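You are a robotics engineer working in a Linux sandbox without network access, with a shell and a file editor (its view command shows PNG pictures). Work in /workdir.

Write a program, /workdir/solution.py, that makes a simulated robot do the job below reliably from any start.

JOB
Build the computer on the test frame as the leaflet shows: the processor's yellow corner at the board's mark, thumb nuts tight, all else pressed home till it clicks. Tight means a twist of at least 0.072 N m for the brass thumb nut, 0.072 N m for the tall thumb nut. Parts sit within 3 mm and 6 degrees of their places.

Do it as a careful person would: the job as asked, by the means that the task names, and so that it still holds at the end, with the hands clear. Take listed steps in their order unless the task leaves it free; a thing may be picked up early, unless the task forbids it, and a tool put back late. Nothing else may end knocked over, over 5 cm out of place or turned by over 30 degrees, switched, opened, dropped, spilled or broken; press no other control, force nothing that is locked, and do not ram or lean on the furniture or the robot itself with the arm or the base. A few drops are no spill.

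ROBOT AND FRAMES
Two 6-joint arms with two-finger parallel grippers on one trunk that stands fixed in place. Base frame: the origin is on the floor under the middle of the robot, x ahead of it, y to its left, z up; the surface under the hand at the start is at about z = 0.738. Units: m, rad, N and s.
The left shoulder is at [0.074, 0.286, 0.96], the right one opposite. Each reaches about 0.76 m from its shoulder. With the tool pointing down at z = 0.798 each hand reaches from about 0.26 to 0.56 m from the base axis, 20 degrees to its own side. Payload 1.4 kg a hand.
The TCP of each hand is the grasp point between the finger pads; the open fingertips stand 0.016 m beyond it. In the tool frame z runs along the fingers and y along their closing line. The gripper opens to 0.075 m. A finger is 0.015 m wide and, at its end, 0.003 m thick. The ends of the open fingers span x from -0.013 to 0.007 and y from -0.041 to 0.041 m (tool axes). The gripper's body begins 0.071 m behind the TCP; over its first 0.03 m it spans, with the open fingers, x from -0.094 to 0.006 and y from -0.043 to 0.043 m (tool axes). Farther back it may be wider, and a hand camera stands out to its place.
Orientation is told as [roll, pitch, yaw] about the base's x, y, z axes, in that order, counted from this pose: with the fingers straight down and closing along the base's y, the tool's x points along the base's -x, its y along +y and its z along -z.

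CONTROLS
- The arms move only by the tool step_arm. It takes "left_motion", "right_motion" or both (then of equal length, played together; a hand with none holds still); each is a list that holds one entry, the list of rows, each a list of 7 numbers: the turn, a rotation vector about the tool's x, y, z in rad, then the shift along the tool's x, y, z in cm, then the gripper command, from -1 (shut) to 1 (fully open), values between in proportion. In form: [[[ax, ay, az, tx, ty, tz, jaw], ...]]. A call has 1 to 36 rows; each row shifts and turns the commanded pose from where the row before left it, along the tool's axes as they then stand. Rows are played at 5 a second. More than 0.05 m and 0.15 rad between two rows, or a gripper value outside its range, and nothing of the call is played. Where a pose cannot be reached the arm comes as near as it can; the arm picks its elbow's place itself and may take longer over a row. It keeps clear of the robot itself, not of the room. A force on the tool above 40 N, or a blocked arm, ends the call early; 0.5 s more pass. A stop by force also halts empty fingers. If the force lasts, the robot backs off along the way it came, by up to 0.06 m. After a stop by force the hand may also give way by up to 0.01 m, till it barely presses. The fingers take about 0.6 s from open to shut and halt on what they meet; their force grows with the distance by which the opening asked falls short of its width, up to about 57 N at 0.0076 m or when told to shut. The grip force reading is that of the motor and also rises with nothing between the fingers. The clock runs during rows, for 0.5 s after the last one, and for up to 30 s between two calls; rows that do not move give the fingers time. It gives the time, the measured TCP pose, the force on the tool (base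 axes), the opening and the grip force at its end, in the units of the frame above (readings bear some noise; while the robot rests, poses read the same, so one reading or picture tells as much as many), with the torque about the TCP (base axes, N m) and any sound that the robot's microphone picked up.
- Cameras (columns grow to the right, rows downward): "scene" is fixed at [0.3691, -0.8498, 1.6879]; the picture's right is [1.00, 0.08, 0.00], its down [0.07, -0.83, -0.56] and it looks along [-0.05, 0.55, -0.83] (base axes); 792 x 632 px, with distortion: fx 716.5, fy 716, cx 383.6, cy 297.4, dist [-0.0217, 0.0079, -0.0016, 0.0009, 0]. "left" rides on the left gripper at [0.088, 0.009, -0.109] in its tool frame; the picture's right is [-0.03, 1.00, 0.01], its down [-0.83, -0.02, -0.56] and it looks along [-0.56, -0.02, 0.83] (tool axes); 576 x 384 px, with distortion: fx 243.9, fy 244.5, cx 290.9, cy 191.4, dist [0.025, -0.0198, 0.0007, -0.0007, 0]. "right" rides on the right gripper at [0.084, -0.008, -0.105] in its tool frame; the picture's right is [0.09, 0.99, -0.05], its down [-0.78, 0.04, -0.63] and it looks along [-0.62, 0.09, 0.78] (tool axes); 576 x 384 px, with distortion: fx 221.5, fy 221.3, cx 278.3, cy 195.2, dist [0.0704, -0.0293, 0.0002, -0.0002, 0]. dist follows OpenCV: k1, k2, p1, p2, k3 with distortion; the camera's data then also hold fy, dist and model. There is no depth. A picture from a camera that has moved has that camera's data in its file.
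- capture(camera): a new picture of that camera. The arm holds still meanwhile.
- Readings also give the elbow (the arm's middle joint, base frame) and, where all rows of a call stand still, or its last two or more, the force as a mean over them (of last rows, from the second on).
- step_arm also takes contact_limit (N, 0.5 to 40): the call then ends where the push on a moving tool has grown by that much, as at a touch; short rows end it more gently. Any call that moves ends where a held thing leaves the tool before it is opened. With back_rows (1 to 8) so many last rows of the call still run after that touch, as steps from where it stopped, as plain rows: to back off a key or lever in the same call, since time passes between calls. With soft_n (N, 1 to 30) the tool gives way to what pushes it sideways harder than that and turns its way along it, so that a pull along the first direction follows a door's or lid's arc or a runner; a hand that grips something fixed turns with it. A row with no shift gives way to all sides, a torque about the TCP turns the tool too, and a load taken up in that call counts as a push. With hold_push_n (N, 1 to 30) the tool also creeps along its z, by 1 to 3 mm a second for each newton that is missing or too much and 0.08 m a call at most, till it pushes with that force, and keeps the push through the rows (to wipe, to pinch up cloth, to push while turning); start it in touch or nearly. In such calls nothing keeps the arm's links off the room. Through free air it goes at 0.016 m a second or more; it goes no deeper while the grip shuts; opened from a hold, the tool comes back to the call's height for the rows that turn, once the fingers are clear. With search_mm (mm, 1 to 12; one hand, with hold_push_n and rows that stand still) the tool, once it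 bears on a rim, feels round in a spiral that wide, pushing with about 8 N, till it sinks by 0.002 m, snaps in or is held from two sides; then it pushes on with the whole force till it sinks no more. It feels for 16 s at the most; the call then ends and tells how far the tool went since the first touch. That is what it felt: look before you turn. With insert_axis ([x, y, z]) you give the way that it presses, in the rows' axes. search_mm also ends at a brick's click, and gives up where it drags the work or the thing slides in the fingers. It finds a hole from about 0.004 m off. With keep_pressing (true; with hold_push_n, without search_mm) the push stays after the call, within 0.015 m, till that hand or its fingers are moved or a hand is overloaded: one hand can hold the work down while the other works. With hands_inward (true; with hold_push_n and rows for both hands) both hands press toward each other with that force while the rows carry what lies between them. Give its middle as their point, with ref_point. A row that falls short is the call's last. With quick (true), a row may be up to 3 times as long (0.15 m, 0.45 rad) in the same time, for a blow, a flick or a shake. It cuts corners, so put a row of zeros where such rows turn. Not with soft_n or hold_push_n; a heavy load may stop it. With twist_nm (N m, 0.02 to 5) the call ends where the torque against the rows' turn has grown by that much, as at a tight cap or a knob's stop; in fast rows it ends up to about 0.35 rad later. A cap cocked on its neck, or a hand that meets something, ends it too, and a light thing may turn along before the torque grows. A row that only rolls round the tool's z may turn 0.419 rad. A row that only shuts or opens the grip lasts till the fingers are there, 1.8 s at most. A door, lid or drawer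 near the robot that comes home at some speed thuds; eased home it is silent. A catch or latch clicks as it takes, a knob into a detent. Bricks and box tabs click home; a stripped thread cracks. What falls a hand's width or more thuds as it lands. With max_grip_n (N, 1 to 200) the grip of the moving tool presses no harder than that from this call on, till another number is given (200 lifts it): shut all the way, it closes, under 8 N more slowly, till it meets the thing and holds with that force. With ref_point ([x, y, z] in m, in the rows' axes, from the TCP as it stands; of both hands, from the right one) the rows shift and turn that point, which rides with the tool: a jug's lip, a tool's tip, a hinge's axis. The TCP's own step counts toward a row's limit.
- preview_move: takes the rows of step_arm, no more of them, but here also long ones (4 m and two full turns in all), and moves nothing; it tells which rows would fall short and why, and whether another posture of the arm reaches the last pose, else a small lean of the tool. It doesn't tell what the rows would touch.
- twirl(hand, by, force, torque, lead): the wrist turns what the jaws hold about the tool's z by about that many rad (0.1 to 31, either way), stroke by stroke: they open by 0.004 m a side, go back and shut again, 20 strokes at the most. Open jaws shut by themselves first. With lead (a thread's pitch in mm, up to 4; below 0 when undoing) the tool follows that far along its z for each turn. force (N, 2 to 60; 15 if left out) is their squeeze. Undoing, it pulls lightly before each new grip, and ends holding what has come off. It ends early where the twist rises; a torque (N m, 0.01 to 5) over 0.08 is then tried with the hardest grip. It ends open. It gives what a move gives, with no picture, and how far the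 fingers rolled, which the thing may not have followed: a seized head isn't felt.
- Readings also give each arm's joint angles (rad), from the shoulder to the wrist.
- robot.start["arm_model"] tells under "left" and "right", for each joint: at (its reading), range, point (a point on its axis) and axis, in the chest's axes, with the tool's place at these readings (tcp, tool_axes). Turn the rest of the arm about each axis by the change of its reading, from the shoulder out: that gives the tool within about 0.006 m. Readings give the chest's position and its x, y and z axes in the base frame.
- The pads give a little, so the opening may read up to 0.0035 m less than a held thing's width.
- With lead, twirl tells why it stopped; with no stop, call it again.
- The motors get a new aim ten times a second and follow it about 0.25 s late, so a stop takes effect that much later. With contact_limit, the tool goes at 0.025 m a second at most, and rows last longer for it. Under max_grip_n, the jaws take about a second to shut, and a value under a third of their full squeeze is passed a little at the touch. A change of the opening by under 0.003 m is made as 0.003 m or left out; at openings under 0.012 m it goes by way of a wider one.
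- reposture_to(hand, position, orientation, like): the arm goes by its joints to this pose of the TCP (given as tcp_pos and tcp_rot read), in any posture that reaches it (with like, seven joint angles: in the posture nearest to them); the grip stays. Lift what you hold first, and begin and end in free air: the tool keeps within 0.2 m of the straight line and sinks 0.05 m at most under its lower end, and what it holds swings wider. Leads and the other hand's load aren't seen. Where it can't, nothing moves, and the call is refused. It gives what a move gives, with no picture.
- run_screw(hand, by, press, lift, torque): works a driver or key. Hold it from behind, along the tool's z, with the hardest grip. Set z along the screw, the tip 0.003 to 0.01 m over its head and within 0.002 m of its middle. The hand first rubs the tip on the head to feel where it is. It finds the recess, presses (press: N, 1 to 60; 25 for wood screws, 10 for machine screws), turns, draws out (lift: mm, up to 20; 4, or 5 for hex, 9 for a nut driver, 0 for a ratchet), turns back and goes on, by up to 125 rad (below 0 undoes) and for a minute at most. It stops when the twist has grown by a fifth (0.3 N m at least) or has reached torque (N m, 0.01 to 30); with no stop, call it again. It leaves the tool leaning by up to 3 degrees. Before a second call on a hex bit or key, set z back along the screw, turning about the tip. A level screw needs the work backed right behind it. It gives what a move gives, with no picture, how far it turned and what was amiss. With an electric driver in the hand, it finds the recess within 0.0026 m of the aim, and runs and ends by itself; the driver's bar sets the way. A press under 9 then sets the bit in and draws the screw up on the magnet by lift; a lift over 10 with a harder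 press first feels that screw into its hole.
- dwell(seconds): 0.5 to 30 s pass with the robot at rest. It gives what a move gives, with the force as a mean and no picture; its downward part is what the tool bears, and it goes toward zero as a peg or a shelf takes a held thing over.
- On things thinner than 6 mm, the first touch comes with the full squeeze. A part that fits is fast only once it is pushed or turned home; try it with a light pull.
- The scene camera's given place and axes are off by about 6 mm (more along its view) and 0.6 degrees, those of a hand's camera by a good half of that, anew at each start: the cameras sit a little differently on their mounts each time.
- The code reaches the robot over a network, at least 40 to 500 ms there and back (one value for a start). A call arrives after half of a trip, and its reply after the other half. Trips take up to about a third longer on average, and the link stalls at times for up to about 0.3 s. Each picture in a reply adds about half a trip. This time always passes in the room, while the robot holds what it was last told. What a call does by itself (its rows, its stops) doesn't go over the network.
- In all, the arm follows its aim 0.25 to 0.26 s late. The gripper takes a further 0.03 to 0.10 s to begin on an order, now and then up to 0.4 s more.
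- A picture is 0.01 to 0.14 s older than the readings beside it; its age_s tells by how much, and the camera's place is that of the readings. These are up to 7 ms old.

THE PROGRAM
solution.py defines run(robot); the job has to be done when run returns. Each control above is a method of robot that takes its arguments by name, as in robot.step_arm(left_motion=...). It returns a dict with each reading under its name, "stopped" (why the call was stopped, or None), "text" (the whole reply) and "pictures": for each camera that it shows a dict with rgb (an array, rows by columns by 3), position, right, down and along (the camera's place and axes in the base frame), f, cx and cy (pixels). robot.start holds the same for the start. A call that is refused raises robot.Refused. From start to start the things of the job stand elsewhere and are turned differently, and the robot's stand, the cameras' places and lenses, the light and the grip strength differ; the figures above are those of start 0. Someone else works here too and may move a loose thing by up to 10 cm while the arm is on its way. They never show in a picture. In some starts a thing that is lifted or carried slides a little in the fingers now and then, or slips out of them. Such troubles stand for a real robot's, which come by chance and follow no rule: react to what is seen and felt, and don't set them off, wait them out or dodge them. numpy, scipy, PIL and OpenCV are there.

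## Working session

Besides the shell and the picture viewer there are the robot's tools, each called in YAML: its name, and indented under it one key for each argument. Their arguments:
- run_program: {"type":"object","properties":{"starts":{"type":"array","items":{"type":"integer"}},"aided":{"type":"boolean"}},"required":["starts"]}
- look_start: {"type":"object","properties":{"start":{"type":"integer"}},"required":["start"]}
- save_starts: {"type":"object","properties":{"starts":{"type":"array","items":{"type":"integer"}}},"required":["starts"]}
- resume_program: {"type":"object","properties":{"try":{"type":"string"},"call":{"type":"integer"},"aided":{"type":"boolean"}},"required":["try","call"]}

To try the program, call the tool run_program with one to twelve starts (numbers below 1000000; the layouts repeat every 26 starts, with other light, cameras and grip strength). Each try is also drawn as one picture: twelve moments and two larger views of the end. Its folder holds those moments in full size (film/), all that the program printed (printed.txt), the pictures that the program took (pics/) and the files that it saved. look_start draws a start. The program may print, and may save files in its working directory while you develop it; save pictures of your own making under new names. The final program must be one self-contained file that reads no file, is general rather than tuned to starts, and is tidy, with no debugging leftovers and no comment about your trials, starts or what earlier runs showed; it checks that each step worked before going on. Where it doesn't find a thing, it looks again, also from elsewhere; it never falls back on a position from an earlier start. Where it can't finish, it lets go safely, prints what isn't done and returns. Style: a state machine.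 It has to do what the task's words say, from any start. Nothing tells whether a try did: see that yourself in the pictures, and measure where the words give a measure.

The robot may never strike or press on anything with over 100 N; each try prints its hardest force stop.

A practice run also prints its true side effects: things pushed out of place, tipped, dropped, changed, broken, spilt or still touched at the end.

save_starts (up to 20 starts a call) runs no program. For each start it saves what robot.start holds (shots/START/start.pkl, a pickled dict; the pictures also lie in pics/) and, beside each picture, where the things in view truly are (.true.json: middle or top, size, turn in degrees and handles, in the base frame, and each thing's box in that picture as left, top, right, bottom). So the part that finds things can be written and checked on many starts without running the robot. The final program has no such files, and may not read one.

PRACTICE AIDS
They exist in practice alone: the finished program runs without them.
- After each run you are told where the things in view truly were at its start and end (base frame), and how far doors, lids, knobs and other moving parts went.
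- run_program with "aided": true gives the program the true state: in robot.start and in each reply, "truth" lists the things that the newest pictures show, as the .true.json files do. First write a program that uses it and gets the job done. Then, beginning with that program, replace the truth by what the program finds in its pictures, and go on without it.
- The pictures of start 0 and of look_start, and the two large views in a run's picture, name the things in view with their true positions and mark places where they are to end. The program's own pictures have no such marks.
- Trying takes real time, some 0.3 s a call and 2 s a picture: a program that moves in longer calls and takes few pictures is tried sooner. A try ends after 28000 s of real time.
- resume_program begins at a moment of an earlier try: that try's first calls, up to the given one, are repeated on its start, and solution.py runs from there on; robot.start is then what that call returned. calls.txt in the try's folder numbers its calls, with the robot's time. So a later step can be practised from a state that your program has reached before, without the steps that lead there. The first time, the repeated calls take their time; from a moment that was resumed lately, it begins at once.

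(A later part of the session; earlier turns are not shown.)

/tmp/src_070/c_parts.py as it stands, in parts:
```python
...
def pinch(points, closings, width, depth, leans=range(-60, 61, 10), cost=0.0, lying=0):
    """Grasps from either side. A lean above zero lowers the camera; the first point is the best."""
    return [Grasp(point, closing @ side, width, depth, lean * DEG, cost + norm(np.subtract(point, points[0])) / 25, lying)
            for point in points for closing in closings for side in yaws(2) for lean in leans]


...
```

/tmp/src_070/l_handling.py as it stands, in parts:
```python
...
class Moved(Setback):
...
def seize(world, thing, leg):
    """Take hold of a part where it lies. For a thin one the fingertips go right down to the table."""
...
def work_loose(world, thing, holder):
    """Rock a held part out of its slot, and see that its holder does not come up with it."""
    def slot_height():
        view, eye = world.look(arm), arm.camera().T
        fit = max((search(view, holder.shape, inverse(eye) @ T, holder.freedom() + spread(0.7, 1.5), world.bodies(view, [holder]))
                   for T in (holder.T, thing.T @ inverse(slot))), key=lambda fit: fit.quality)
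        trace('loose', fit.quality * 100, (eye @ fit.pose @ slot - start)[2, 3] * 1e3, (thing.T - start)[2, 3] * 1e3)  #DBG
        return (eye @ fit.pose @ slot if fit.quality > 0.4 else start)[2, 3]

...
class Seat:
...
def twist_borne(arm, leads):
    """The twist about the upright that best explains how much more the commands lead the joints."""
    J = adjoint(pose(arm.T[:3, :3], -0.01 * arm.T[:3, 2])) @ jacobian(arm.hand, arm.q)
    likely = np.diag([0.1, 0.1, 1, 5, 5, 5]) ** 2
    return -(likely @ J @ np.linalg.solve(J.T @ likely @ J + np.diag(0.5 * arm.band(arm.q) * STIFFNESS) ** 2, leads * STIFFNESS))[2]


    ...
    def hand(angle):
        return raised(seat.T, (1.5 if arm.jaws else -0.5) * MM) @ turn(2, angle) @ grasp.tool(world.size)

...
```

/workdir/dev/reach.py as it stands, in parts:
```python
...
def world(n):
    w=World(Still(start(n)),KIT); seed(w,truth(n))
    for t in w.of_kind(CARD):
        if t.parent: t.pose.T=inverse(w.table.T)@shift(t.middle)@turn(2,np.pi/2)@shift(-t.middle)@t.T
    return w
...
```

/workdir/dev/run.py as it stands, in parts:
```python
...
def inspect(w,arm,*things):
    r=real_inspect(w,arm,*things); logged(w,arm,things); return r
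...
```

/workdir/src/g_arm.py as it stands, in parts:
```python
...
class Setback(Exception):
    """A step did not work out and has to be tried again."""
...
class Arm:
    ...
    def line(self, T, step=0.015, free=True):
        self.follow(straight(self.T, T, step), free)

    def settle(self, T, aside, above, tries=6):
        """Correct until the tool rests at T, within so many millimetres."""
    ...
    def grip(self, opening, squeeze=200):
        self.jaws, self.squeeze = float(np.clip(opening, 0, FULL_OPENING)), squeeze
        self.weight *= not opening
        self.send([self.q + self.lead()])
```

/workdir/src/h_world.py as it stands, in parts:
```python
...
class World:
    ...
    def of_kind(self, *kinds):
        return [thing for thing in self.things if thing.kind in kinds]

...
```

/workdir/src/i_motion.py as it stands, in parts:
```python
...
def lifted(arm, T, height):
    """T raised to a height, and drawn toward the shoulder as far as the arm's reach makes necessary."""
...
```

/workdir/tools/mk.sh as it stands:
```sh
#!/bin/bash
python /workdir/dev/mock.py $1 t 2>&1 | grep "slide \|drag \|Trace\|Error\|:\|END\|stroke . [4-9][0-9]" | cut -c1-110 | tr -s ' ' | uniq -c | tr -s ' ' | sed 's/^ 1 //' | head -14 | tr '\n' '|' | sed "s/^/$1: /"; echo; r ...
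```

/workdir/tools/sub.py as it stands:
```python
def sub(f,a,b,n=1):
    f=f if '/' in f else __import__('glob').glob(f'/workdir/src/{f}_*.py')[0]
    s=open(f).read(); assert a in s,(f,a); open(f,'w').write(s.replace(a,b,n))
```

```bash
cd /workdir && cat > /tmp/e.py <<'E'
import sys; sys.path[:0]=['/workdir/tools']
from sub import sub
sub('l','''    arm, start, steps = thing.parent, thing.T, np.arange(1, 25)
''','''    def stays():
        return slot_height() - at_rest < 0.6 * (thing.T - start)[2, 3] - 0.5 * MM

    arm, start, steps = thing.parent, thing.T, np.arange(1, 25)
''')
sub('l','''        if slot_height() - at_rest < 0.003 + 0.35 * (thing.T - start)[2, 3]:
            return
''','''        if stays():
            arm.line(lifted(arm, arm.T, arm.T[2, 3] + 0.012), 0.004, free=False)
            if stays():
                return
''')
sub('l','''    arm, holder = leg.arm, thing.parent
    seize(world, thing, leg)
    if holder in world.of_kind(TRAY):
        work_loose(world, thing, holder)
    arm.line(lifted(arm, arm.T, arm.T[2, 3] + 0.03), 0.006)
''','''    arm, holder = leg.arm, thing.parent
    seize(world, thing, leg)
    if holder in world.of_kind(TRAY):
        work_loose(world, thing, holder)
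    arm.line(lifted(arm, arm.T, arm.T[2, 3] + (0.03 if holder is world.table else 0.02)), 0.006)
''')
sub('l','''    def leads(opening):
        """Mean lead of the commands in small steps over one facet of the nut's head."""
        readings = []
        arm.grip(opening)
''','''    def pinch(squeeze):
        arm.grip(0, squeeze)
        if arm.opening < 0.006:
            raise Setback(f"the jaws missed the {nut.kind.name}")

    def leads():
        """Mean lead of the commands in small steps over one facet of the nut's head."""
        readings = []
''')
sub('l','''            arm.grip(0)
            if arm.opening < 0.006:
                raise Setback(f"the jaws missed the {nut.kind.name}")
            seat.wound''','''            pinch(RUNNING_SQUEEZE)
            seat.wound''')
sub('l','''            idle = leads(wide)
            twist = twist_borne(arm, leads(0) - idle)
''','''            seat.inspect(arm)
            arm.settle(hand(trial), 1.5, 1.5, 2)
            idle = leads()
            pinch(200)
            twist = twist_borne(arm, leads() - idle)
''')
sub('l','TIGHT, LEAST_TURNS, MOST_TURNS = 0.11, 7, 11','TIGHT, RUNNING_SQUEEZE, LEAST_TURNS, MOST_TURNS = 0.11, 22, 7, 11')
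E
python /tmp/e.py; python tools/log.py 467 1583 1640 | cut -c1-160 | head -12; grep -h "^ *twist" runs/070*/printed.txt | awk '{print $2":"$3}' | tr '\n' ' '; sed -n 258,375p src/m_machine.py; (python dev/resurvey.py 070_start487 & python dev/resurvey.py 490; wait)
```

```text
runs/069_start467
@1583 t2437 real3278 CHECK memory module
@1583 t2437 real3278 TAKE memory module 1.3 L40[0,0,23]= #1585 l/lott:74/11,netwo:68/6,mainb -,memor:74/3 #1590 l/lott:74/7,memor:69/3 #1595 l/lott:74/2,memor:6
loose 75.6 -0.4 0.0
loose 75.7 2.5 2.8 #1607 l memor:68/132
held [-1.3 3.6 -4.3] c445
@1607 t2465 real3299 INSERT memory module
witness 3.1 #1611 r mainb:57/1,test:51/6,memor:46/10 #1612 l mainb:51/9,test:51/0,memor:63/14 #1615 l mainb:58/4,test:46/5,memor:63/9 #1620 l mainb:58/60,test:4
peck 0.0 0.0 [-13.2 -17.3 2.8 2.9 1.2 22.3] #1625 l mainb:59/27,test:46/2,memor:63/8 #1628 l mainb:59/15,test:47/2,memor:61/12
peck 0.0 0.0 [-15.3 -24.1 2.8 3.6 1.2 22.1] #1630 l mainb:59/10,test:48/3,memor:62/11
witness 3.1 #1638 r mainb NO:29/19,test:60/2,memor:46/51 #1639 l mainb:59/7,test:46/2,memor:60/30
peck 0.0 -0.0 [-2.5 -18.7 6.3 5.1 1.1 22.2]
7.2:0.201 7.6:0.208 7.8:0.187 7.4:0.100 8.1:0.219 7.6:0.250 7.8:0.183 7.2:0.174 7.4:0.195 7.8:0.132 7.2:0.146 7.8:0.215 7.0:0.236 7.2:0.155 7.6:0.169 7.6:0.118 7.1:0.073 7.8:0.180 7.2:0.071 7.8:0.151 7.4:0.158 7.2:0.249 7.2:0.303 7.2:0.194 7.8:0.286 7.2:0.226 7.2:0.287 7.2:0.222 1.6:0.002 3.8:-0.021 5.5:0.013 6.6:0.009 7.1:0.033 7.7:0.055 8.2:0.227 7.7:0.211 7.1:0.030 7.4:-0.044 7.4:0.003 7.7:0.031 8.0:-0.003 8.3:-0.013 7.2:0.185 5.8:0.179 7.4:0.227 7.1:0.245 7.2:0.124 7.0:0.146 7.2:0.239 7.2:0.208 7.7:0.129 7.8:0.183 6.6:0.159 7.1:0.271 7.2:0.201 7.2:0.206 7.8:0.222 7.2:0.253 7.2:0.283 7.2:0.252 7.2:0.187 7.7:0.167 7.2:0.146 7.2:0.223 7.2:0.238 7.2:0.151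 7.7:0.259 7.2:0.206 7.7:0.233 7.7:0.188 7.7:0.247 7.8:0.318 7.8:0.147 7.0:0.117 7.7:0.234 7.8:0.104 8.3:0.194 7.2:0.215 7.2:0.194 7.0:0.207 0.6:0.012 0.6:0.084 6.7:0.250 7.2:0.205 7.8:0.204             return sits(self.world, self.thing, seat, self.arm, height)

        seat, kind = self.seat, self.seat.kind
        flush, entered, overwound = 1.1 * MM + 0.15 * kind.mouth, 0.6 * kind.mouth, seat.wound > MOST_TURNS
        if kind.clicks and any(map(clicked, self.world.arms)):
            return self.complete()
        if kind in (PROCESSOR, STORAGE, FAN) and not seat.presses:
            return State.PRESS
        if kind.clicks:
            if within(entered + 1.5 * MM):
                return State.PRESS if seat.presses < 3 - kind.handed else self.start_over()
        elif kind in NUTS:
            if seat.tight and overwound or (seat.tight or overwound) and within(flush):
                return self.complete()
            if seat.tight or not overwound and within(entered):
                return State.TIGHTEN
        elif within(flush):
            return self.complete()
        elif kind is PROCESSOR and seat.presses < 3 and within(kind.mouth + 1.5 * MM):
            return State.PRESS
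        seat.part = None
        raise Setback(f"the {kind.name} does not sit on its seat")

    def start_over(self):
        """A part that will not be pressed home is taken out again. The guard's two faces are hard to tell apart,
        so after a fall it may well be the wrong way up."""
        print(f"check: the {self.thing.kind.name} does not click")
        if self.thing.kind is GUARD and self.thing.hint is not None:
            self.thing.relabel(self.world.sized((0, 0, 17)).T @ OVERTURNED)
            self.thing.doubt(1)
        self.seat.part, self.seat.setbacks = None, self.seat.setbacks + 1
        return State.PLAN

    def complete(self):
        """From now on the part moves with what it sits on; but the frame is located by the board, which hides it."""
        thing, seat = self.thing, self.seat
        tilt = 0.6 if thing.kind in (BOARD, SINK) else 0.25
        thing.attach(seat.base, seat.placed(), spread((0.05, 0.05, 0.4), (tilt, tilt, 0.3)), seated=True)
        if thing.kind is BOARD:
            thing.attach(self.world.table)
            seat.base.attach(thing, seated=True)
            thing.home = thing.T if seat.base.home is None else seat.base.home @ inverse(seat.base.pose.T)
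        seat.done = True
        return State.CHOOSE

    def press(self):
        thing, seat = self.thing, self.seat
        if not thing.kind.handed:
            thing.attach(seat.base, seat.placed() @ shift(0.3 * thing.kind.mouth * UP), spread(2, (1, 1, 1.5)))
        seat.presses += 1
        self.arm = press_home(self.world, thing, seat)
        return State.CHECK

    def tighten(self):
        world, thing, seat = self.world, self.thing, self.seat
        stroke = stroke_for(world, thing, seat)
        if not stroke and self.can_slide(seat.marks()[0], [(thing, seat.T)], 4):
            return State.SLIDE
        if not stroke:
            raise Setback(f"no hand can turn the {thing.kind.name}")
        trace('stroke', stroke[0].hand, stroke[1].lean / DEG, np.ptp(stroke[2]) / DEG)  #DBG
        self.arm = stroke[0]
        seat.tight = tighten(world, thing, seat, *stroke)
        return State.CHECK

    def recover(self):
        """Get the hands clear, and see what has become of the work and of the part."""
        world, thing, work = self.world, self.thing, self.seat.marks()[0]
        if thing and thing is self.seat.part and isinstance(thing.parent, Arm):
            let_go(world, thing, self.seat.base)
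        withdraw_both(world)
        if not thing:
            return State.SURVEY
        well_held = isinstance(thing.parent, Arm) and holding(thing.parent, thing) and reassess(world, thing)
        if work.found and not shows(world, work, 0.26):
            work.lose()
        if isinstance(thing.parent, Arm):
            if not (work.found and well_held):
                discard(world, thing)
        elif thing is not work and thing is not self.seat.part:
            if thing.kind in (TRAY, MEMORY, STICK) and self.tray.found and not shows(world, self.tray, 0.22):
                self.tray.lose()
            if thing.found and thing is not self.tray:
                thing.lose()
            if work.found and not thing.found:
                return State.SEARCH if self.tray.found else State.FIND
        return State.CHOOSE

    def tidy(self):
        """Slide back what has been moved from its place."""
        for thing in (self.tray, self.seat.marks()[0]):
            if thing.home is not None and not thing.found:
                self.thing = thing
                return State.FIND
            if thing.home is not None and self.can_slide(thing):
                return State.SLIDE
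        return State.FINISH

    def finish(self):
        """Lay down whatever is held, take the hands away, and say what is left undone."""
        world = self.world
        for arm in world.arms:
            try:
                withdraw(world, arm)
                if world.held_by(arm):
                    discard(world, world.held_by(arm))
                park(world, arm)
            except self.mishaps as setback:
                print(f"finish: {setback}")
        undone = [seat.kind.name for seat in self.seats if not seat.done]
        print("Not fitted: " + ", ".join(undone) if undone else "All parts are fitted.")
        return State.DONE


def run(robot):
    builder, state = Builder(robot), State.SURVEY
    while state is not State.DONE:
        state = builder.step(state)
490 size 0.929 missing ['memory module'] ['memory module'] new [ 0.  1. -1.] scatter 0.7 max 3.1 old [-10.   9.   3.] scatter 4.4 max 8.5
     [ -6.   5.  -1.  66.  23. -44.] [ -1. -18.  -4.  19.  -3.   1.]     [ 1. 10. -5.  9. -3. 24.] [ -1. -16.   0.   4.   1.   6.]
070_start487 size 0.970 missing [] [] new [ 0. -0.  1.] scatter 1.1 max 2.4 old [18.  9.  2.] scatter 4.6 max 13.2
     [ -2.   2.  -9. -31.  23.  14.] [ -0. -15.  -1.  -7.  -2.   5.]     [ -4.  11.  -7. -99.  20.  -4.] [ -2. -18.   9. -20.  -2.  10.]
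```

```bash
cd /workdir && time (tools/mk.sh 19 & tools/mk.sh 9; wait)
```

```text
9: slide R 20.0 21.5 [-19.9 29.4 17. ] 3.0 1.1 0.5|slide R 20.0 21.5 [ 39.9 9.3 -16.1] 7.7 4.2 0.1|END @2102 t3750 real69 MB311 |
19: slide L 20.0 7.6 [-19.9 29.4 -17. ] 4.3 1.6 2.5|END @2025 t3723 real75 MB318 |
real	1m16.021s
user	2m24.065s
sys	0m0.520s
```

run_program:
  starts: [539,529,545,522,542,538,540,527,524,534,532,533]
  aided: true

```text
start 539: the program ran to its end; ended at 3857 s after 1797 calls; force stops 0; side effects: none; picture: runs/072_start539/film.png
truly, at the start (base frame, m): test frame middle [0.517, 0.052, 0.76], turned -84.0 degrees; mainboard middle [0.607, 0.396, 0.757], turned -86.0 degrees; processor middle [0.406, -0.364, 0.755], turned -152.0 degrees; heat sink middle [0.449, -0.167, 0.759], turned -175.0 degrees; brass thumb nut middle [0.365, 0.192, 0.748], turned -23.0 degrees; brass thumb nut middle [0.326, -0.213, 0.748], turned -155.0 degrees; brass thumb nut middle [0.425, 0.223, 0.748], turned 157.0 degrees; brass thumb nut middle [0.406, 0.356, 0.748], turned 95.0 degrees; storage module middle [0.34, -0.128, 0.749], turned 145.0 degrees; tall thumb nut middle [0.457, 0.283, 0.748], turned -129.0 degrees; tall thumb nut middle [0.437, -0.256, 0.748], turned -52.0 degrees; cooling fan middle [0.337, -0.282, 0.749], turned -148.0 degrees; fan guard middle [0.432, -0.492, 0.747], turned 93.0 degrees; memory module middle [0.572, -0.236, 0.762], turned -111.0 degrees; memory module middle [0.603, -0.248, 0.762], turned 69.0 degrees; network card middle [0.357, 0.022, 0.747], turned -73.0 degrees
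truly, at the end (base frame, m): test frame middle [0.481, 0.045, 0.76], turned -102.0 degrees; mainboard middle [0.481, 0.045, 0.782], turned -102.0 degrees; heat sink middle [0.492, 0.048, 0.793], turned -102.0 degrees; brass thumb nut middle [0.422, 0.135, 0.778], turned 159.0 degrees; brass thumb nut middle [0.391, -0.014, 0.778], turned -157.0 degrees; brass thumb nut middle [0.55, 0.108, 0.778], turned -156.0 degrees; brass thumb nut middle [0.539, -0.045, 0.778], turned -89.0 degrees; storage module middle [0.482, -0.023, 0.776], turned 78.0 degrees; tall thumb nut middle [0.502, 0.09, 0.799], turned 131.0 degrees; tall thumb nut middle [0.484, 0.005, 0.799], turned 1.0 degrees; cooling fan middle [0.492, 0.048, 0.812], turned -12.0 degrees; fan guard middle [0.492, 0.048, 0.819], turned 168.0 degrees; memory module middle [0.446, 0.052, 0.786], turned -102.0 degrees; memory module middle [0.423, 0.057, 0.786], turned -102.0 degrees; network card middle [0.498, 0.114, 0.792], turned -102.0 degrees; yellow boot stick middle [0.406, 0.061, 0.793], turned 78.0 degrees

start 529: the program ran to its end; ended at 3608 s after 1995 calls; force stops 0; side effects: none; picture: runs/072_start529/film.png
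truly, at the start (base frame, m): test frame middle [0.56, -0.034, 0.751], turned 162.0 degrees; mainboard middle [0.633, 0.218, 0.749], turned 174.0 degrees; processor middle [0.541, -0.551, 0.746], turned 75.0 degrees; heat sink middle [0.397, -0.347, 0.751], turned -128.0 degrees; brass thumb nut middle [0.319, -0.398, 0.74], turned -92.0 degrees; brass thumb nut middle [0.465, 0.139, 0.74], turned -169.0 degrees; brass thumb nut middle [0.427, 0.203, 0.74], turned 49.0 degrees; brass thumb nut middle [0.479, 0.234, 0.74], turned -111.0 degrees; storage module middle [0.416, -0.464, 0.74], turned -104.0 degrees; tall thumb nut middle [0.335, -0.493, 0.739], turned -171.0 degrees; tall thumb nut middle [0.383, -0.016, 0.739], turned 52.0 degrees; cooling fan middle [0.387, -0.192, 0.74], turned -31.0 degrees; fan guard middle [0.69, -0.408, 0.738], turned 77.0 degrees; memory module middle [0.58, -0.3, 0.753], turned -116.0 degrees; memory module middle [0.609, -0.314, 0.753], turned 64.0 degrees; network card middle [0.338, -0.252, 0.738], turned 154.0 degrees
truly, at the end (base frame, m): test frame middle [0.527, -0.037, 0.751], turned 143.0 degrees; mainboard middle [0.527, -0.037, 0.774], turned 143.0 degrees; heat sink middle [0.523, -0.049, 0.784], turned 143.0 degrees; brass thumb nut middle [0.556, -0.126, 0.77], turned 46.0 degrees; brass thumb nut middle [0.421, -0.053, 0.77], turned -103.0 degrees; brass thumb nut middle [0.512, 0.069, 0.77], turned -164.0 degrees; brass thumb nut middle [0.633, -0.022, 0.77], turned -51.0 degrees; storage module middle [0.465, -0.01, 0.767], turned -36.0 degrees; tall thumb nut middle [0.559, -0.075, 0.791], turned 31.0 degrees; tall thumb nut middle [0.489, -0.023, 0.791], turned 177.0 degrees; cooling fan middle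 [0.523, -0.049, 0.803], turned 143.0 degrees; fan guard middle [0.523, -0.049, 0.812], turned 53.0 degrees; memory module middle [0.548, -0.009, 0.777], turned 144.0 degrees; memory module middle [0.562, 0.01, 0.777], turned 143.0 degrees; network card middle [0.582, -0.081, 0.783], turned 144.0 degrees; yellow boot stick middle [0.572, 0.024, 0.784], turned -36.0 degrees

start 545: the program ran to its end; ended at 3267 s after 1974 calls; force stops 0; side effects: none; picture: runs/072_start545/film.png
truly, at the start (base frame, m): test frame middle [0.565, 0.275, 0.766], turned 7.0 degrees; mainboard middle [0.584, 0.51, 0.764], turned 129.0 degrees; processor middle [0.343, -0.004, 0.762], turned -68.0 degrees; heat sink middle [0.603, -0.278, 0.766], turned -25.0 degrees; brass thumb nut middle [0.393, 0.379, 0.755], turned 166.0 degrees; brass thumb nut middle [0.431, 0.399, 0.755], turned -93.0 degrees; brass thumb nut middle [0.505, -0.109, 0.755], turned 107.0 degrees; brass thumb nut middle [0.404, 0.571, 0.755], turned -44.0 degrees; storage module middle [0.358, 0.278, 0.756], turned -21.0 degrees; tall thumb nut middle [0.363, -0.112, 0.755], turned 103.0 degrees; tall thumb nut middle [0.437, 0.504, 0.755], turned 42.0 degrees; cooling fan middle [0.758, -0.165, 0.756], turned 25.0 degrees; fan guard middle [0.439, -0.188, 0.753], turned -81.0 degrees; memory module middle [0.501, -0.002, 0.768], turned 103.0 degrees; memory module middle [0.555, 0.014, 0.768], turned -76.0 degrees; network card middle [0.644, 0.093, 0.753], turned 111.0 degrees
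truly, at the end (base frame, m): test frame middle [0.534, 0.272, 0.766], turned -10.0 degrees; mainboard middle [0.534, 0.273, 0.788], turned -10.0 degrees; heat sink middle [0.531, 0.284, 0.798], turned -10.0 degrees; brass thumb nut middle [0.448, 0.213, 0.784], turned 35.0 degrees; brass thumb nut middle [0.471, 0.338, 0.784], turned -87.0 degrees; brass thumb nut middle [0.594, 0.187, 0.784], turned 28.0 degrees; brass thumb nut middle [0.62, 0.332, 0.784], turned -92.0 degrees; storage module middle [0.6, 0.276, 0.782], turned -10.0 degrees; tall thumb nut middle [0.573, 0.277, 0.805], turned -70.0 degrees; tall thumb nut middle [0.489, 0.292, 0.805], turned 147.0 degrees; cooling fan middle [0.531, 0.284, 0.817], turned 80.0 degrees; fan guard middle [0.531, 0.284, 0.824], turned -10.0 degrees; memory module middle [0.528, 0.239, 0.791], turned -10.0 degrees; memory module middle [0.524, 0.217, 0.791], turned -10.0 degrees; network card middle [0.343, -0.102, 0.753], turned -90.0 degrees; yellow boot stick middle [0.521, 0.2, 0.798], turned -11.0 degrees

start 522: the program ran to its end; ended at 3040 s after 1757 calls; force stops 0; side effects: none; picture: runs/072_start522/film.png
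truly, at the start (base frame, m): test frame middle [0.52, 0.021, 0.766], turned -130.0 degrees; mainboard middle [0.762, 0.15, 0.763], turned -146.0 degrees; processor middle [0.325, -0.021, 0.761], turned 23.0 degrees; heat sink middle [0.364, -0.109, 0.766], turned -158.0 degrees; brass thumb nut middle [0.262, -0.037, 0.754], turned 102.0 degrees; brass thumb nut middle [0.61, 0.299, 0.754], turned 89.0 degrees; brass thumb nut middle [0.683, 0.411, 0.754], turned -108.0 degrees; brass thumb nut middle [0.217, -0.08, 0.754], turned -12.0 degrees; storage module middle [0.259, -0.257, 0.755], turned -172.0 degrees; tall thumb nut middle [0.575, 0.229, 0.754], turned 173.0 degrees; tall thumb nut middle [0.657, 0.285, 0.754], turned 46.0 degrees; cooling fan middle [0.26, -0.434, 0.755], turned 12.0 degrees; fan guard middle [0.319, -0.189, 0.753], turned -26.0 degrees; memory module middle [0.46, -0.205, 0.768], turned -143.0 degrees; memory module middle [0.48, -0.232, 0.768], turned 37.0 degrees; network card middle [0.408, -0.372, 0.753], turned -143.0 degrees
truly, at the end (base frame, m): test frame middle [0.528, 0.011, 0.766], turned -130.0 degrees; mainboard middle [0.527, 0.01, 0.789], turned -130.0 degrees; heat sink middle [0.539, 0.007, 0.8], turned -130.0 degrees; brass thumb nut middle [0.42, 0.001, 0.785], turned -157.0 degrees; brass thumb nut middle [0.519, 0.119, 0.785], turned 103.0 degrees; brass thumb nut middle [0.62, 0.034, 0.785], turned 142.0 degrees; brass thumb nut middle [0.538, -0.098, 0.785], turned -147.0 degrees; storage module middle [0.496, -0.051, 0.783], turned 50.0 degrees; tall thumb nut middle [0.568, 0.041, 0.806], turned 42.0 degrees; tall thumb nut middle [0.511, -0.027, 0.806], turned -137.0 degrees; cooling fan middle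 [0.539, 0.007, 0.819], turned 140.0 degrees; fan guard middle [0.539, 0.007, 0.827], turned -40.0 degrees; memory module middle [0.5, 0.033, 0.792], turned -130.0 degrees; memory module middle [0.482, 0.049, 0.792], turned -130.0 degrees; network card middle [0.576, 0.064, 0.799], turned -129.0 degrees; yellow boot stick middle [0.469, 0.06, 0.8], turned -130.0 degrees

start 542: the program ran to its end; ended at 2830 s after 1765 calls; force stops 0; side effects: none; picture: runs/072_start542/film.png
truly, at the start (base frame, m): test frame middle [0.553, 0.124, 0.761], turned -90.0 degrees; mainboard middle [0.579, 0.4, 0.758], turned 104.0 degrees; processor middle [0.36, 0.073, 0.756], turned 121.0 degrees; heat sink middle [0.509, -0.067, 0.761], turned -73.0 degrees; brass thumb nut middle [0.518, 0.253, 0.75], turned 159.0 degrees; brass thumb nut middle [0.529, -0.311, 0.75], turned -9.0 degrees; brass thumb nut middle [0.324, 0.305, 0.75], turned 137.0 degrees; brass thumb nut middle [0.349, 0.333, 0.75], turned 23.0 degrees; storage module middle [0.366, -0.076, 0.751], turned -86.0 degrees; tall thumb nut middle [0.376, 0.155, 0.75], turned -42.0 degrees; tall thumb nut middle [0.544, -0.167, 0.75], turned -113.0 degrees; cooling fan middle [0.484, -0.227, 0.751], turned -116.0 degrees; fan guard middle [0.615, -0.397, 0.748], turned 169.0 degrees; memory module middle [0.633, -0.174, 0.763], turned 101.0 degrees; memory module middle [0.662, -0.168, 0.763], turned -79.0 degrees; network card middle [0.354, -0.216, 0.748], turned 152.0 degrees
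truly, at the end (base frame, m): test frame middle [0.536, 0.15, 0.761], turned -109.0 degrees; mainboard middle [0.536, 0.151, 0.783], turned -109.0 degrees; heat sink middle [0.548, 0.151, 0.793], turned -110.0 degrees; brass thumb nut middle [0.491, 0.242, 0.779], turned -74.0 degrees; brass thumb nut middle [0.581, 0.058, 0.779], turned -10.0 degrees; brass thumb nut middle [0.609, 0.202, 0.779], turned -101.0 degrees; storage module middle [0.53, 0.086, 0.776], turned -109.0 degrees; tall thumb nut middle [0.535, 0.112, 0.799], turned -64.0 degrees; tall thumb nut middle [0.562, 0.191, 0.799], turned -96.0 degrees; cooling fan middle [0.548, 0.151, 0.811], turned 161.0 degrees; fan guard middle [0.548, 0.151, 0.818], turned 161.0 degrees; memory module middle [0.504, 0.162, 0.786], turned -109.0 degrees; memory module middle [0.483, 0.169, 0.786], turned -109.0 degrees; network card middle [0.56, 0.214, 0.792], turned -109.0 degrees; yellow boot stick middle [0.468, 0.174, 0.793], turned -109.0 degrees

start 538: the program ran to its end; ended at 3029 s after 1735 calls; force stops 1, the hardest at 40 N; side effects: none; picture: runs/072_start538/film.png
truly, at the start (base frame, m): test frame middle [0.48, 0.141, 0.75], turned -83.0 degrees; mainboard middle [0.488, 0.469, 0.747], turned -84.0 degrees; processor middle [0.349, -0.066, 0.745], turned -92.0 degrees; heat sink middle [0.465, -0.133, 0.749], turned -85.0 degrees; brass thumb nut middle [0.356, 0.274, 0.738], turned -98.0 degrees; brass thumb nut middle [0.477, 0.28, 0.738], turned -38.0 degrees; brass thumb nut middle [0.37, 0.368, 0.738], turned 89.0 degrees; brass thumb nut middle [0.27, 0.507, 0.738], turned -21.0 degrees; storage module middle [0.647, 0.106, 0.739], turned 107.0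 degrees; tall thumb nut middle [0.378, -0.137, 0.738], turned 17.0 degrees; tall thumb nut middle [0.417, -0.288, 0.738], turned 72.0 degrees; cooling fan middle [0.736, -0.152, 0.739], turned -88.0 degrees; fan guard middle [0.549, -0.256, 0.736], turned 105.0 degrees; memory module middle [0.597, -0.073, 0.752], turned -82.0 degrees; memory module middle [0.63, -0.068, 0.752], turned -82.0 degrees; network card middle [0.347, 0.037, 0.736], turned 178.0 degrees
truly, at the end (base frame, m): test frame middle [0.478, 0.144, 0.75], turned -82.0 degrees; mainboard middle [0.478, 0.144, 0.773], turned -82.0 degrees; heat sink middle [0.488, 0.151, 0.784], turned -83.0 degrees; brass thumb nut middle [0.391, 0.211, 0.769], turned -96.0 degrees; brass thumb nut middle [0.411, 0.057, 0.769], turned -113.0 degrees; brass thumb nut middle [0.565, 0.077, 0.769], turned -136.0 degrees; storage module middle [0.502, 0.079, 0.766], turned 98.0 degrees; tall thumb nut middle [0.483, 0.195, 0.79], turned 42.0 degrees; tall thumb nut middle [0.495, 0.106, 0.79], turned -148.0 degrees; cooling fan middle [0.488, 0.151, 0.803], turned -82.0 degrees; fan guard middle [0.488, 0.151, 0.811], turned -172.0 degrees; memory module middle [0.442, 0.139, 0.776], turned -82.0 degrees; memory module middle [0.418, 0.136, 0.776], turned -82.0 degrees; network card middle [0.47, 0.216, 0.783], turned -82.0 degrees; yellow boot stick middle [0.401, 0.134, 0.784], turned -83.0 degrees

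start 540: the program ran to its end; ended at 4405 s after 2365 calls; force stops 0; side effects: none; picture: runs/072_start540/film.png
truly, at the start (base frame, m): test frame middle [0.542, 0.063, 0.757], turned -71.0 degrees; mainboard middle [0.601, 0.475, 0.755], turned 53.0 degrees; processor middle [0.432, -0.152, 0.753], turned 75.0 degrees; heat sink middle [0.521, -0.136, 0.757], turned -81.0 degrees; brass thumb nut middle [0.586, -0.26, 0.746], turned -139.0 degrees; brass thumb nut middle [0.454, 0.283, 0.746], turned -147.0 degrees; brass thumb nut middle [0.517, 0.226, 0.746], turned 90.0 degrees; brass thumb nut middle [0.425, 0.311, 0.746], turned 20.0 degrees; storage module middle [0.468, 0.193, 0.747], turned -58.0 degrees; tall thumb nut middle [0.424, -0.051, 0.746], turned -86.0 degrees; tall thumb nut middle [0.414, -0.267, 0.746], turned -150.0 degrees; cooling fan middle [0.537, -0.331, 0.747], turned -151.0 degrees; fan guard middle [0.623, -0.36, 0.745], turned 61.0 degrees; memory module middle [0.654, -0.129, 0.759], turned 80.0 degrees; memory module middle [0.684, -0.134, 0.759], turned 80.0 degrees; network card middle [0.76, -0.178, 0.745], turned -45.0 degrees
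truly, at the end (base frame, m): test frame middle [0.508, 0.074, 0.757], turned -52.0 degrees; mainboard middle [0.508, 0.073, 0.779], turned -52.0 degrees; heat sink middle [0.513, 0.084, 0.789], turned -52.0 degrees; brass thumb nut middle [0.495, -0.027, 0.775], turned -166.0 degrees; brass thumb nut middle [0.505, 0.163, 0.775], turned 162.0 degrees; brass thumb nut middle [0.407, 0.087, 0.775], turned -153.0 degrees; brass thumb nut middle [0.61, 0.061, 0.775], turned 175.0 degrees; storage module middle [0.559, 0.033, 0.773], turned -52.0 degrees; tall thumb nut middle [0.489, 0.117, 0.795], turned -19.0 degrees; tall thumb nut middle [0.54, 0.051, 0.795], turned 113.0 degrees; cooling fan middle [0.513, 0.084, 0.807], turned -142.0 degrees; fan guard middle [0.513, 0.084, 0.814], turned 128.0 degrees; memory module middle [0.482, 0.053, 0.782], turned -53.0 degrees; memory module middle [0.464, 0.039, 0.782], turned -52.0 degrees; network card middle [0.469, 0.128, 0.788], turned -52.0 degrees; yellow boot stick middle [0.452, 0.028, 0.789], turned -51.0 degrees

start 527: the program ran to its end; ended at 3951 s after 2482 calls; force stops 0; side effects: none; picture: runs/072_start527/film.png
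truly, at the start (base frame, m): test frame middle [0.527, 0.138, 0.767], turned 166.0 degrees; mainboard middle [0.577, 0.402, 0.764], turned -178.0 degrees; processor middle [0.385, 0.021, 0.763], turned -111.0 degrees; heat sink middle [0.503, -0.107, 0.766], turned -85.0 degrees; brass thumb nut middle [0.416, 0.244, 0.756], turned -77.0 degrees; brass thumb nut middle [0.486, 0.286, 0.756], turned 110.0 degrees; brass thumb nut middle [0.35, -0.166, 0.756], turned -20.0 degrees; brass thumb nut middle [0.467, 0.33, 0.756], turned 51.0 degrees; storage module middle [0.398, 0.168, 0.757], turned 176.0 degrees; tall thumb nut middle [0.46, 0.407, 0.755], turned 44.0 degrees; tall thumb nut middle [0.501, -0.347, 0.755], turned -45.0 degrees; cooling fan middle [0.756, -0.242, 0.757], turned 29.0 degrees; fan guard middle [0.365, -0.261, 0.754], turned 36.0 degrees; memory module middle [0.639, -0.164, 0.769], turned 101.0 degrees; memory module middle [0.67, -0.158, 0.769], turned 101.0 degrees; network card middle [0.599, -0.338, 0.754], turned 21.0 degrees
truly, at the end (base frame, m): test frame middle [0.517, 0.169, 0.767], turned -179.0 degrees; mainboard middle [0.517, 0.169, 0.789], turned -179.0 degrees; heat sink middle [0.522, 0.157, 0.799], turned 1.0 degrees; brass thumb nut middle [0.446, 0.094, 0.785], turned -128.0 degrees; brass thumb nut middle [0.442, 0.241, 0.785], turned -171.0 degrees; brass thumb nut middle [0.592, 0.118, 0.785], turned 123.0 degrees; brass thumb nut middle [0.589, 0.244, 0.785], turned 101.0 degrees; storage module middle [0.454, 0.153, 0.783], turned 1.0 degrees; tall thumb nut middle [0.48, 0.157, 0.805], turned 92.0 degrees; tall thumb nut middle [0.565, 0.159, 0.805], turned 104.0 degrees; cooling fan middle [0.522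, 0.157, 0.817], turned 91.0 degrees; fan guard middle [0.522, 0.157, 0.825], turned 91.0 degrees; memory module middle [0.517, 0.203, 0.792], turned -178.0 degrees; memory module middle [0.516, 0.226, 0.792], turned -179.0 degrees; network card middle [0.586, 0.168, 0.798], turned -179.0 degrees; yellow boot stick middle [0.516, 0.242, 0.799], turned -179.0 degrees

start 524: the program ran to its end; ended at 4616 s after 2157 calls; force stops 0; side effects: none; picture: runs/072_start524/film.png
truly, at the start (base frame, m): test frame middle [0.62, 0.019, 0.768], turned -28.0 degrees; mainboard middle [0.63, 0.268, 0.765], turned 14.0 degrees; processor middle [0.4, -0.057, 0.764], turned -122.0 degrees; heat sink middle [0.471, -0.167, 0.767], turned -157.0 degrees; brass thumb nut middle [0.35, -0.194, 0.756], turned 157.0 degrees; brass thumb nut middle [0.433, 0.188, 0.756], turned 75.0 degrees; brass thumb nut middle [0.473, 0.279, 0.756], turned 162.0 degrees; brass thumb nut middle [0.37, -0.128, 0.756], turned 46.0 degrees; storage module middle [0.374, -0.333, 0.757], turned 101.0 degrees; tall thumb nut middle [0.475, 0.4, 0.756], turned 83.0 degrees; tall thumb nut middle [0.473, 0.226, 0.756], turned -83.0 degrees; cooling fan middle [0.571, -0.473, 0.757], turned 16.0 degrees; fan guard middle [0.633, -0.356, 0.755], turned 81.0 degrees; memory module middle [0.601, -0.226, 0.769], turned 78.0 degrees; memory module middle [0.631, -0.232, 0.769], turned -102.0 degrees; network card middle [0.45, -0.294, 0.755], turned -55.0 degrees
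truly, at the end (base frame, m): test frame middle [0.544, 0.061, 0.768], turned 21.0 degrees; mainboard middle [0.544, 0.062, 0.79], turned 21.0 degrees; processor middle [0.535, 0.071, 0.781], turned 21.0 degrees; heat sink middle [0.535, 0.07, 0.8], turned -160.0 degrees; brass thumb nut middle [0.64, 0.018, 0.786], turned -129.0 degrees; brass thumb nut middle [0.455, 0.085, 0.786], turned -177.0 degrees; brass thumb nut middle [0.588, 0.158, 0.786], turned 48.0 degrees; brass thumb nut middle [0.5, -0.035, 0.786], turned 146.0 degrees; storage module middle [0.599, 0.099, 0.784], turned -160.0 degrees; tall thumb nut middle [0.576, 0.086, 0.807], turned 24.0 degrees; tall thumb nut middle [0.495, 0.055, 0.807], turned 79.0 degrees; cooling fan middle [0.535, 0.07, 0.819], turned 20.0 degrees; fan guard middle [0.535, 0.07, 0.826], turned 110.0 degrees; memory module middle [0.556, 0.029, 0.793], turned 21.0 degrees; memory module middle [0.564, 0.008, 0.793], turned 21.0 degrees; network card middle [0.45, -0.294, 0.755], turned -55.0 degrees

start 534: the program ran to its end; ended at 3537 s after 1984 calls; force stops 0; side effects: none; picture: runs/072_start534/film.png
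truly, at the start (base frame, m): test frame middle [0.53, 0.085, 0.767], turned -75.0 degrees; mainboard middle [0.57, 0.368, 0.764], turned 72.0 degrees; processor middle [0.707, -0.233, 0.762], turned -59.0 degrees; heat sink middle [0.454, -0.216, 0.766], turned -85.0 degrees; brass thumb nut middle [0.418, 0.37, 0.756], turned -21.0 degrees; brass thumb nut middle [0.425, -0.332, 0.756], turned -122.0 degrees; brass thumb nut middle [0.405, -0.401, 0.756], turned -76.0 degrees; brass thumb nut middle [0.417, 0.26, 0.756], turned -82.0 degrees; storage module middle [0.38, -0.213, 0.756], turned 42.0 degrees; tall thumb nut middle [0.397, 0.035, 0.755], turned -126.0 degrees; tall thumb nut middle [0.396, 0.307, 0.755], turned 41.0 degrees; cooling fan middle [0.427, -0.103, 0.756], turned 49.0 degrees; fan guard middle [0.56, -0.439, 0.754], turned 168.0 degrees; memory module middle [0.573, -0.127, 0.769], turned 79.0 degrees; memory module middle [0.61, -0.145, 0.769], turned -96.0 degrees; network card middle [0.531, -0.311, 0.754], turned -30.0 degrees
truly, at the end (base frame, m): test frame middle [0.513, 0.09, 0.767], turned -67.0 degrees; mainboard middle [0.513, 0.09, 0.789], turned -67.0 degrees; processor middle [0.522, 0.099, 0.78], turned -67.0 degrees; heat sink middle [0.521, 0.099, 0.799], turned -67.0 degrees; brass thumb nut middle [0.533, 0.178, 0.785], turned 6.0 degrees; brass thumb nut middle [0.475, -0.006, 0.785], turned -125.0 degrees; brass thumb nut middle [0.609, 0.051, 0.785], turned 123.0 degrees; brass thumb nut middle [0.417, 0.128, 0.785], turned 177.0 degrees; storage module middle [0.552, 0.037, 0.782], turned 113.0 degrees; tall thumb nut middle [0.505, 0.138, 0.805], turned 56.0 degrees; tall thumb nut middle [0.538, 0.06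, 0.805], turned 64.0 degrees; cooling fan middle [0.521, 0.099, 0.817], turned 23.0 degrees; fan guard middle [0.521, 0.099, 0.824], turned -157.0 degrees; memory module middle [0.482, 0.077, 0.792], turned -67.0 degrees; memory module middle [0.461, 0.068, 0.792], turned -67.0 degrees; network card middle [0.489, 0.154, 0.798], turned -67.0 degrees

start 532: the program ran to its end; ended at 3309 s after 1884 calls; force stops 0; side effects: none; picture: runs/072_start532/film.png
truly, at the start (base frame, m): test frame middle [0.558, -0.025, 0.767], turned -71.0 degrees; mainboard middle [0.61, 0.262, 0.764], turned 70.0 degrees; processor middle [0.449, -0.245, 0.763], turned -120.0 degrees; heat sink middle [0.541, -0.234, 0.766], turned -79.0 degrees; brass thumb nut middle [0.398, 0.174, 0.756], turned 160.0 degrees; brass thumb nut middle [0.388, 0.243, 0.756], turned 157.0 degrees; brass thumb nut middle [0.375, -0.273, 0.756], turned -178.0 degrees; brass thumb nut middle [0.391, 0.334, 0.756], turned -103.0 degrees; storage module middle [0.665, -0.454, 0.757], turned -95.0 degrees; tall thumb nut middle [0.445, 0.244, 0.756], turned -178.0 degrees; tall thumb nut middle [0.348, -0.437, 0.755], turned -176.0 degrees; cooling fan middle [0.574, -0.374, 0.757], turned -157.0 degrees; fan guard middle [0.685, -0.352, 0.754], turned 3.0 degrees; memory module middle [0.695, -0.182, 0.769], turned 104.0 degrees; memory module middle [0.725, -0.175, 0.769], turned 104.0 degrees; network card middle [0.441, -0.443, 0.754], turned -30.0 degrees
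truly, at the end (base frame, m): test frame middle [0.524, -0.017, 0.767], turned -90.0 degrees; mainboard middle [0.524, -0.017, 0.788], turned -90.0 degrees; heat sink middle [0.535, -0.013, 0.798], turned -90.0 degrees; brass thumb nut middle [0.451, 0.055, 0.785], turned -164.0 degrees; brass thumb nut middle [0.576, 0.056, 0.785], turned -83.0 degrees; brass thumb nut middle [0.452, -0.089, 0.785], turned -154.0 degrees; brass thumb nut middle [0.596, -0.089, 0.785], turned -103.0 degrees; storage module middle [0.539, -0.08, 0.782], turned -90.0 degrees; tall thumb nut middle [0.535, -0.054, 0.804], turned -139.0 degrees; tall thumb nut middle [0.535, 0.03, 0.804], turned 159.0 degrees; cooling fan middle [0.535, -0.013, 0.817], turned -180.0 degrees; fan guard middle [0.535, -0.013, 0.824], turned 0.0 degrees; memory module middle [0.491, -0.017, 0.792], turned -90.0 degrees; memory module middle [0.468, -0.017, 0.792], turned -90.0 degrees; network card middle [0.526, 0.051, 0.798], turned -90.0 degrees; yellow boot stick middle [0.452, -0.016, 0.798], turned -90.0 degrees

start 533: the program ran to its end; ended at 3367 s after 1914 calls; force stops 0; side effects: none; picture: runs/072_start533/film.png
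truly, at the start (base frame, m): test frame middle [0.535, 0.157, 0.763], turned -116.0 degrees; mainboard middle [0.594, 0.402, 0.761], turned 152.0 degrees; processor middle [0.316, -0.051, 0.758], turned -104.0 degrees; heat sink middle [0.424, -0.024, 0.763], turned -99.0 degrees; brass thumb nut middle [0.393, 0.282, 0.752], turned 73.0 degrees; brass thumb nut middle [0.344, -0.299, 0.752], turned 106.0 degrees; brass thumb nut middle [0.42, 0.393, 0.752], turned 175.0 degrees; brass thumb nut middle [0.285, -0.202, 0.752], turned -97.0 degrees; storage module middle [0.459, 0.421, 0.753], turned -125.0 degrees; tall thumb nut middle [0.33, -0.193, 0.752], turned 49.0 degrees; tall thumb nut middle [0.353, 0.207, 0.752], turned -138.0 degrees; cooling fan middle [0.43, -0.271, 0.753], turned -27.0 degrees; fan guard middle [0.675, -0.149, 0.751], turned 101.0 degrees; memory module middle [0.582, -0.096, 0.765], turned 87.0 degrees; memory module middle [0.613, -0.097, 0.765], turned 87.0 degrees; network card middle [0.341, 0.025, 0.751], turned 167.0 degrees
truly, at the end (base frame, m): test frame middle [0.532, 0.159, 0.763], turned -116.0 degrees; mainboard middle [0.531, 0.159, 0.786], turned -116.0 degrees; heat sink middle [0.544, 0.157, 0.796], turned -116.0 degrees; brass thumb nut middle [0.432, 0.124, 0.782], turned 81.0 degrees; brass thumb nut middle [0.613, 0.202, 0.782], turned -68.0 degrees; brass thumb nut middle [0.498, 0.258, 0.782], turned 17.0 degrees; brass thumb nut middle [0.566, 0.059, 0.782], turned 91.0 degrees; storage module middle [0.517, 0.094, 0.779], turned -116.0 degrees; tall thumb nut middle [0.563, 0.197, 0.802], turned 132.0 degrees; tall thumb nut middle [0.525, 0.12, 0.802], turned -47.0 degrees; cooling fan middle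 [0.544, 0.157, 0.815], turned -116.0 degrees; fan guard middle [0.544, 0.157, 0.822], turned 154.0 degrees; memory module middle [0.5, 0.174, 0.789], turned -116.0 degrees; memory module middle [0.48, 0.184, 0.789], turned -116.0 degrees; network card middle [0.564, 0.221, 0.795], turned -116.0 degrees; yellow boot stick middle [0.464, 0.192, 0.796], turned 64.0 degrees
```

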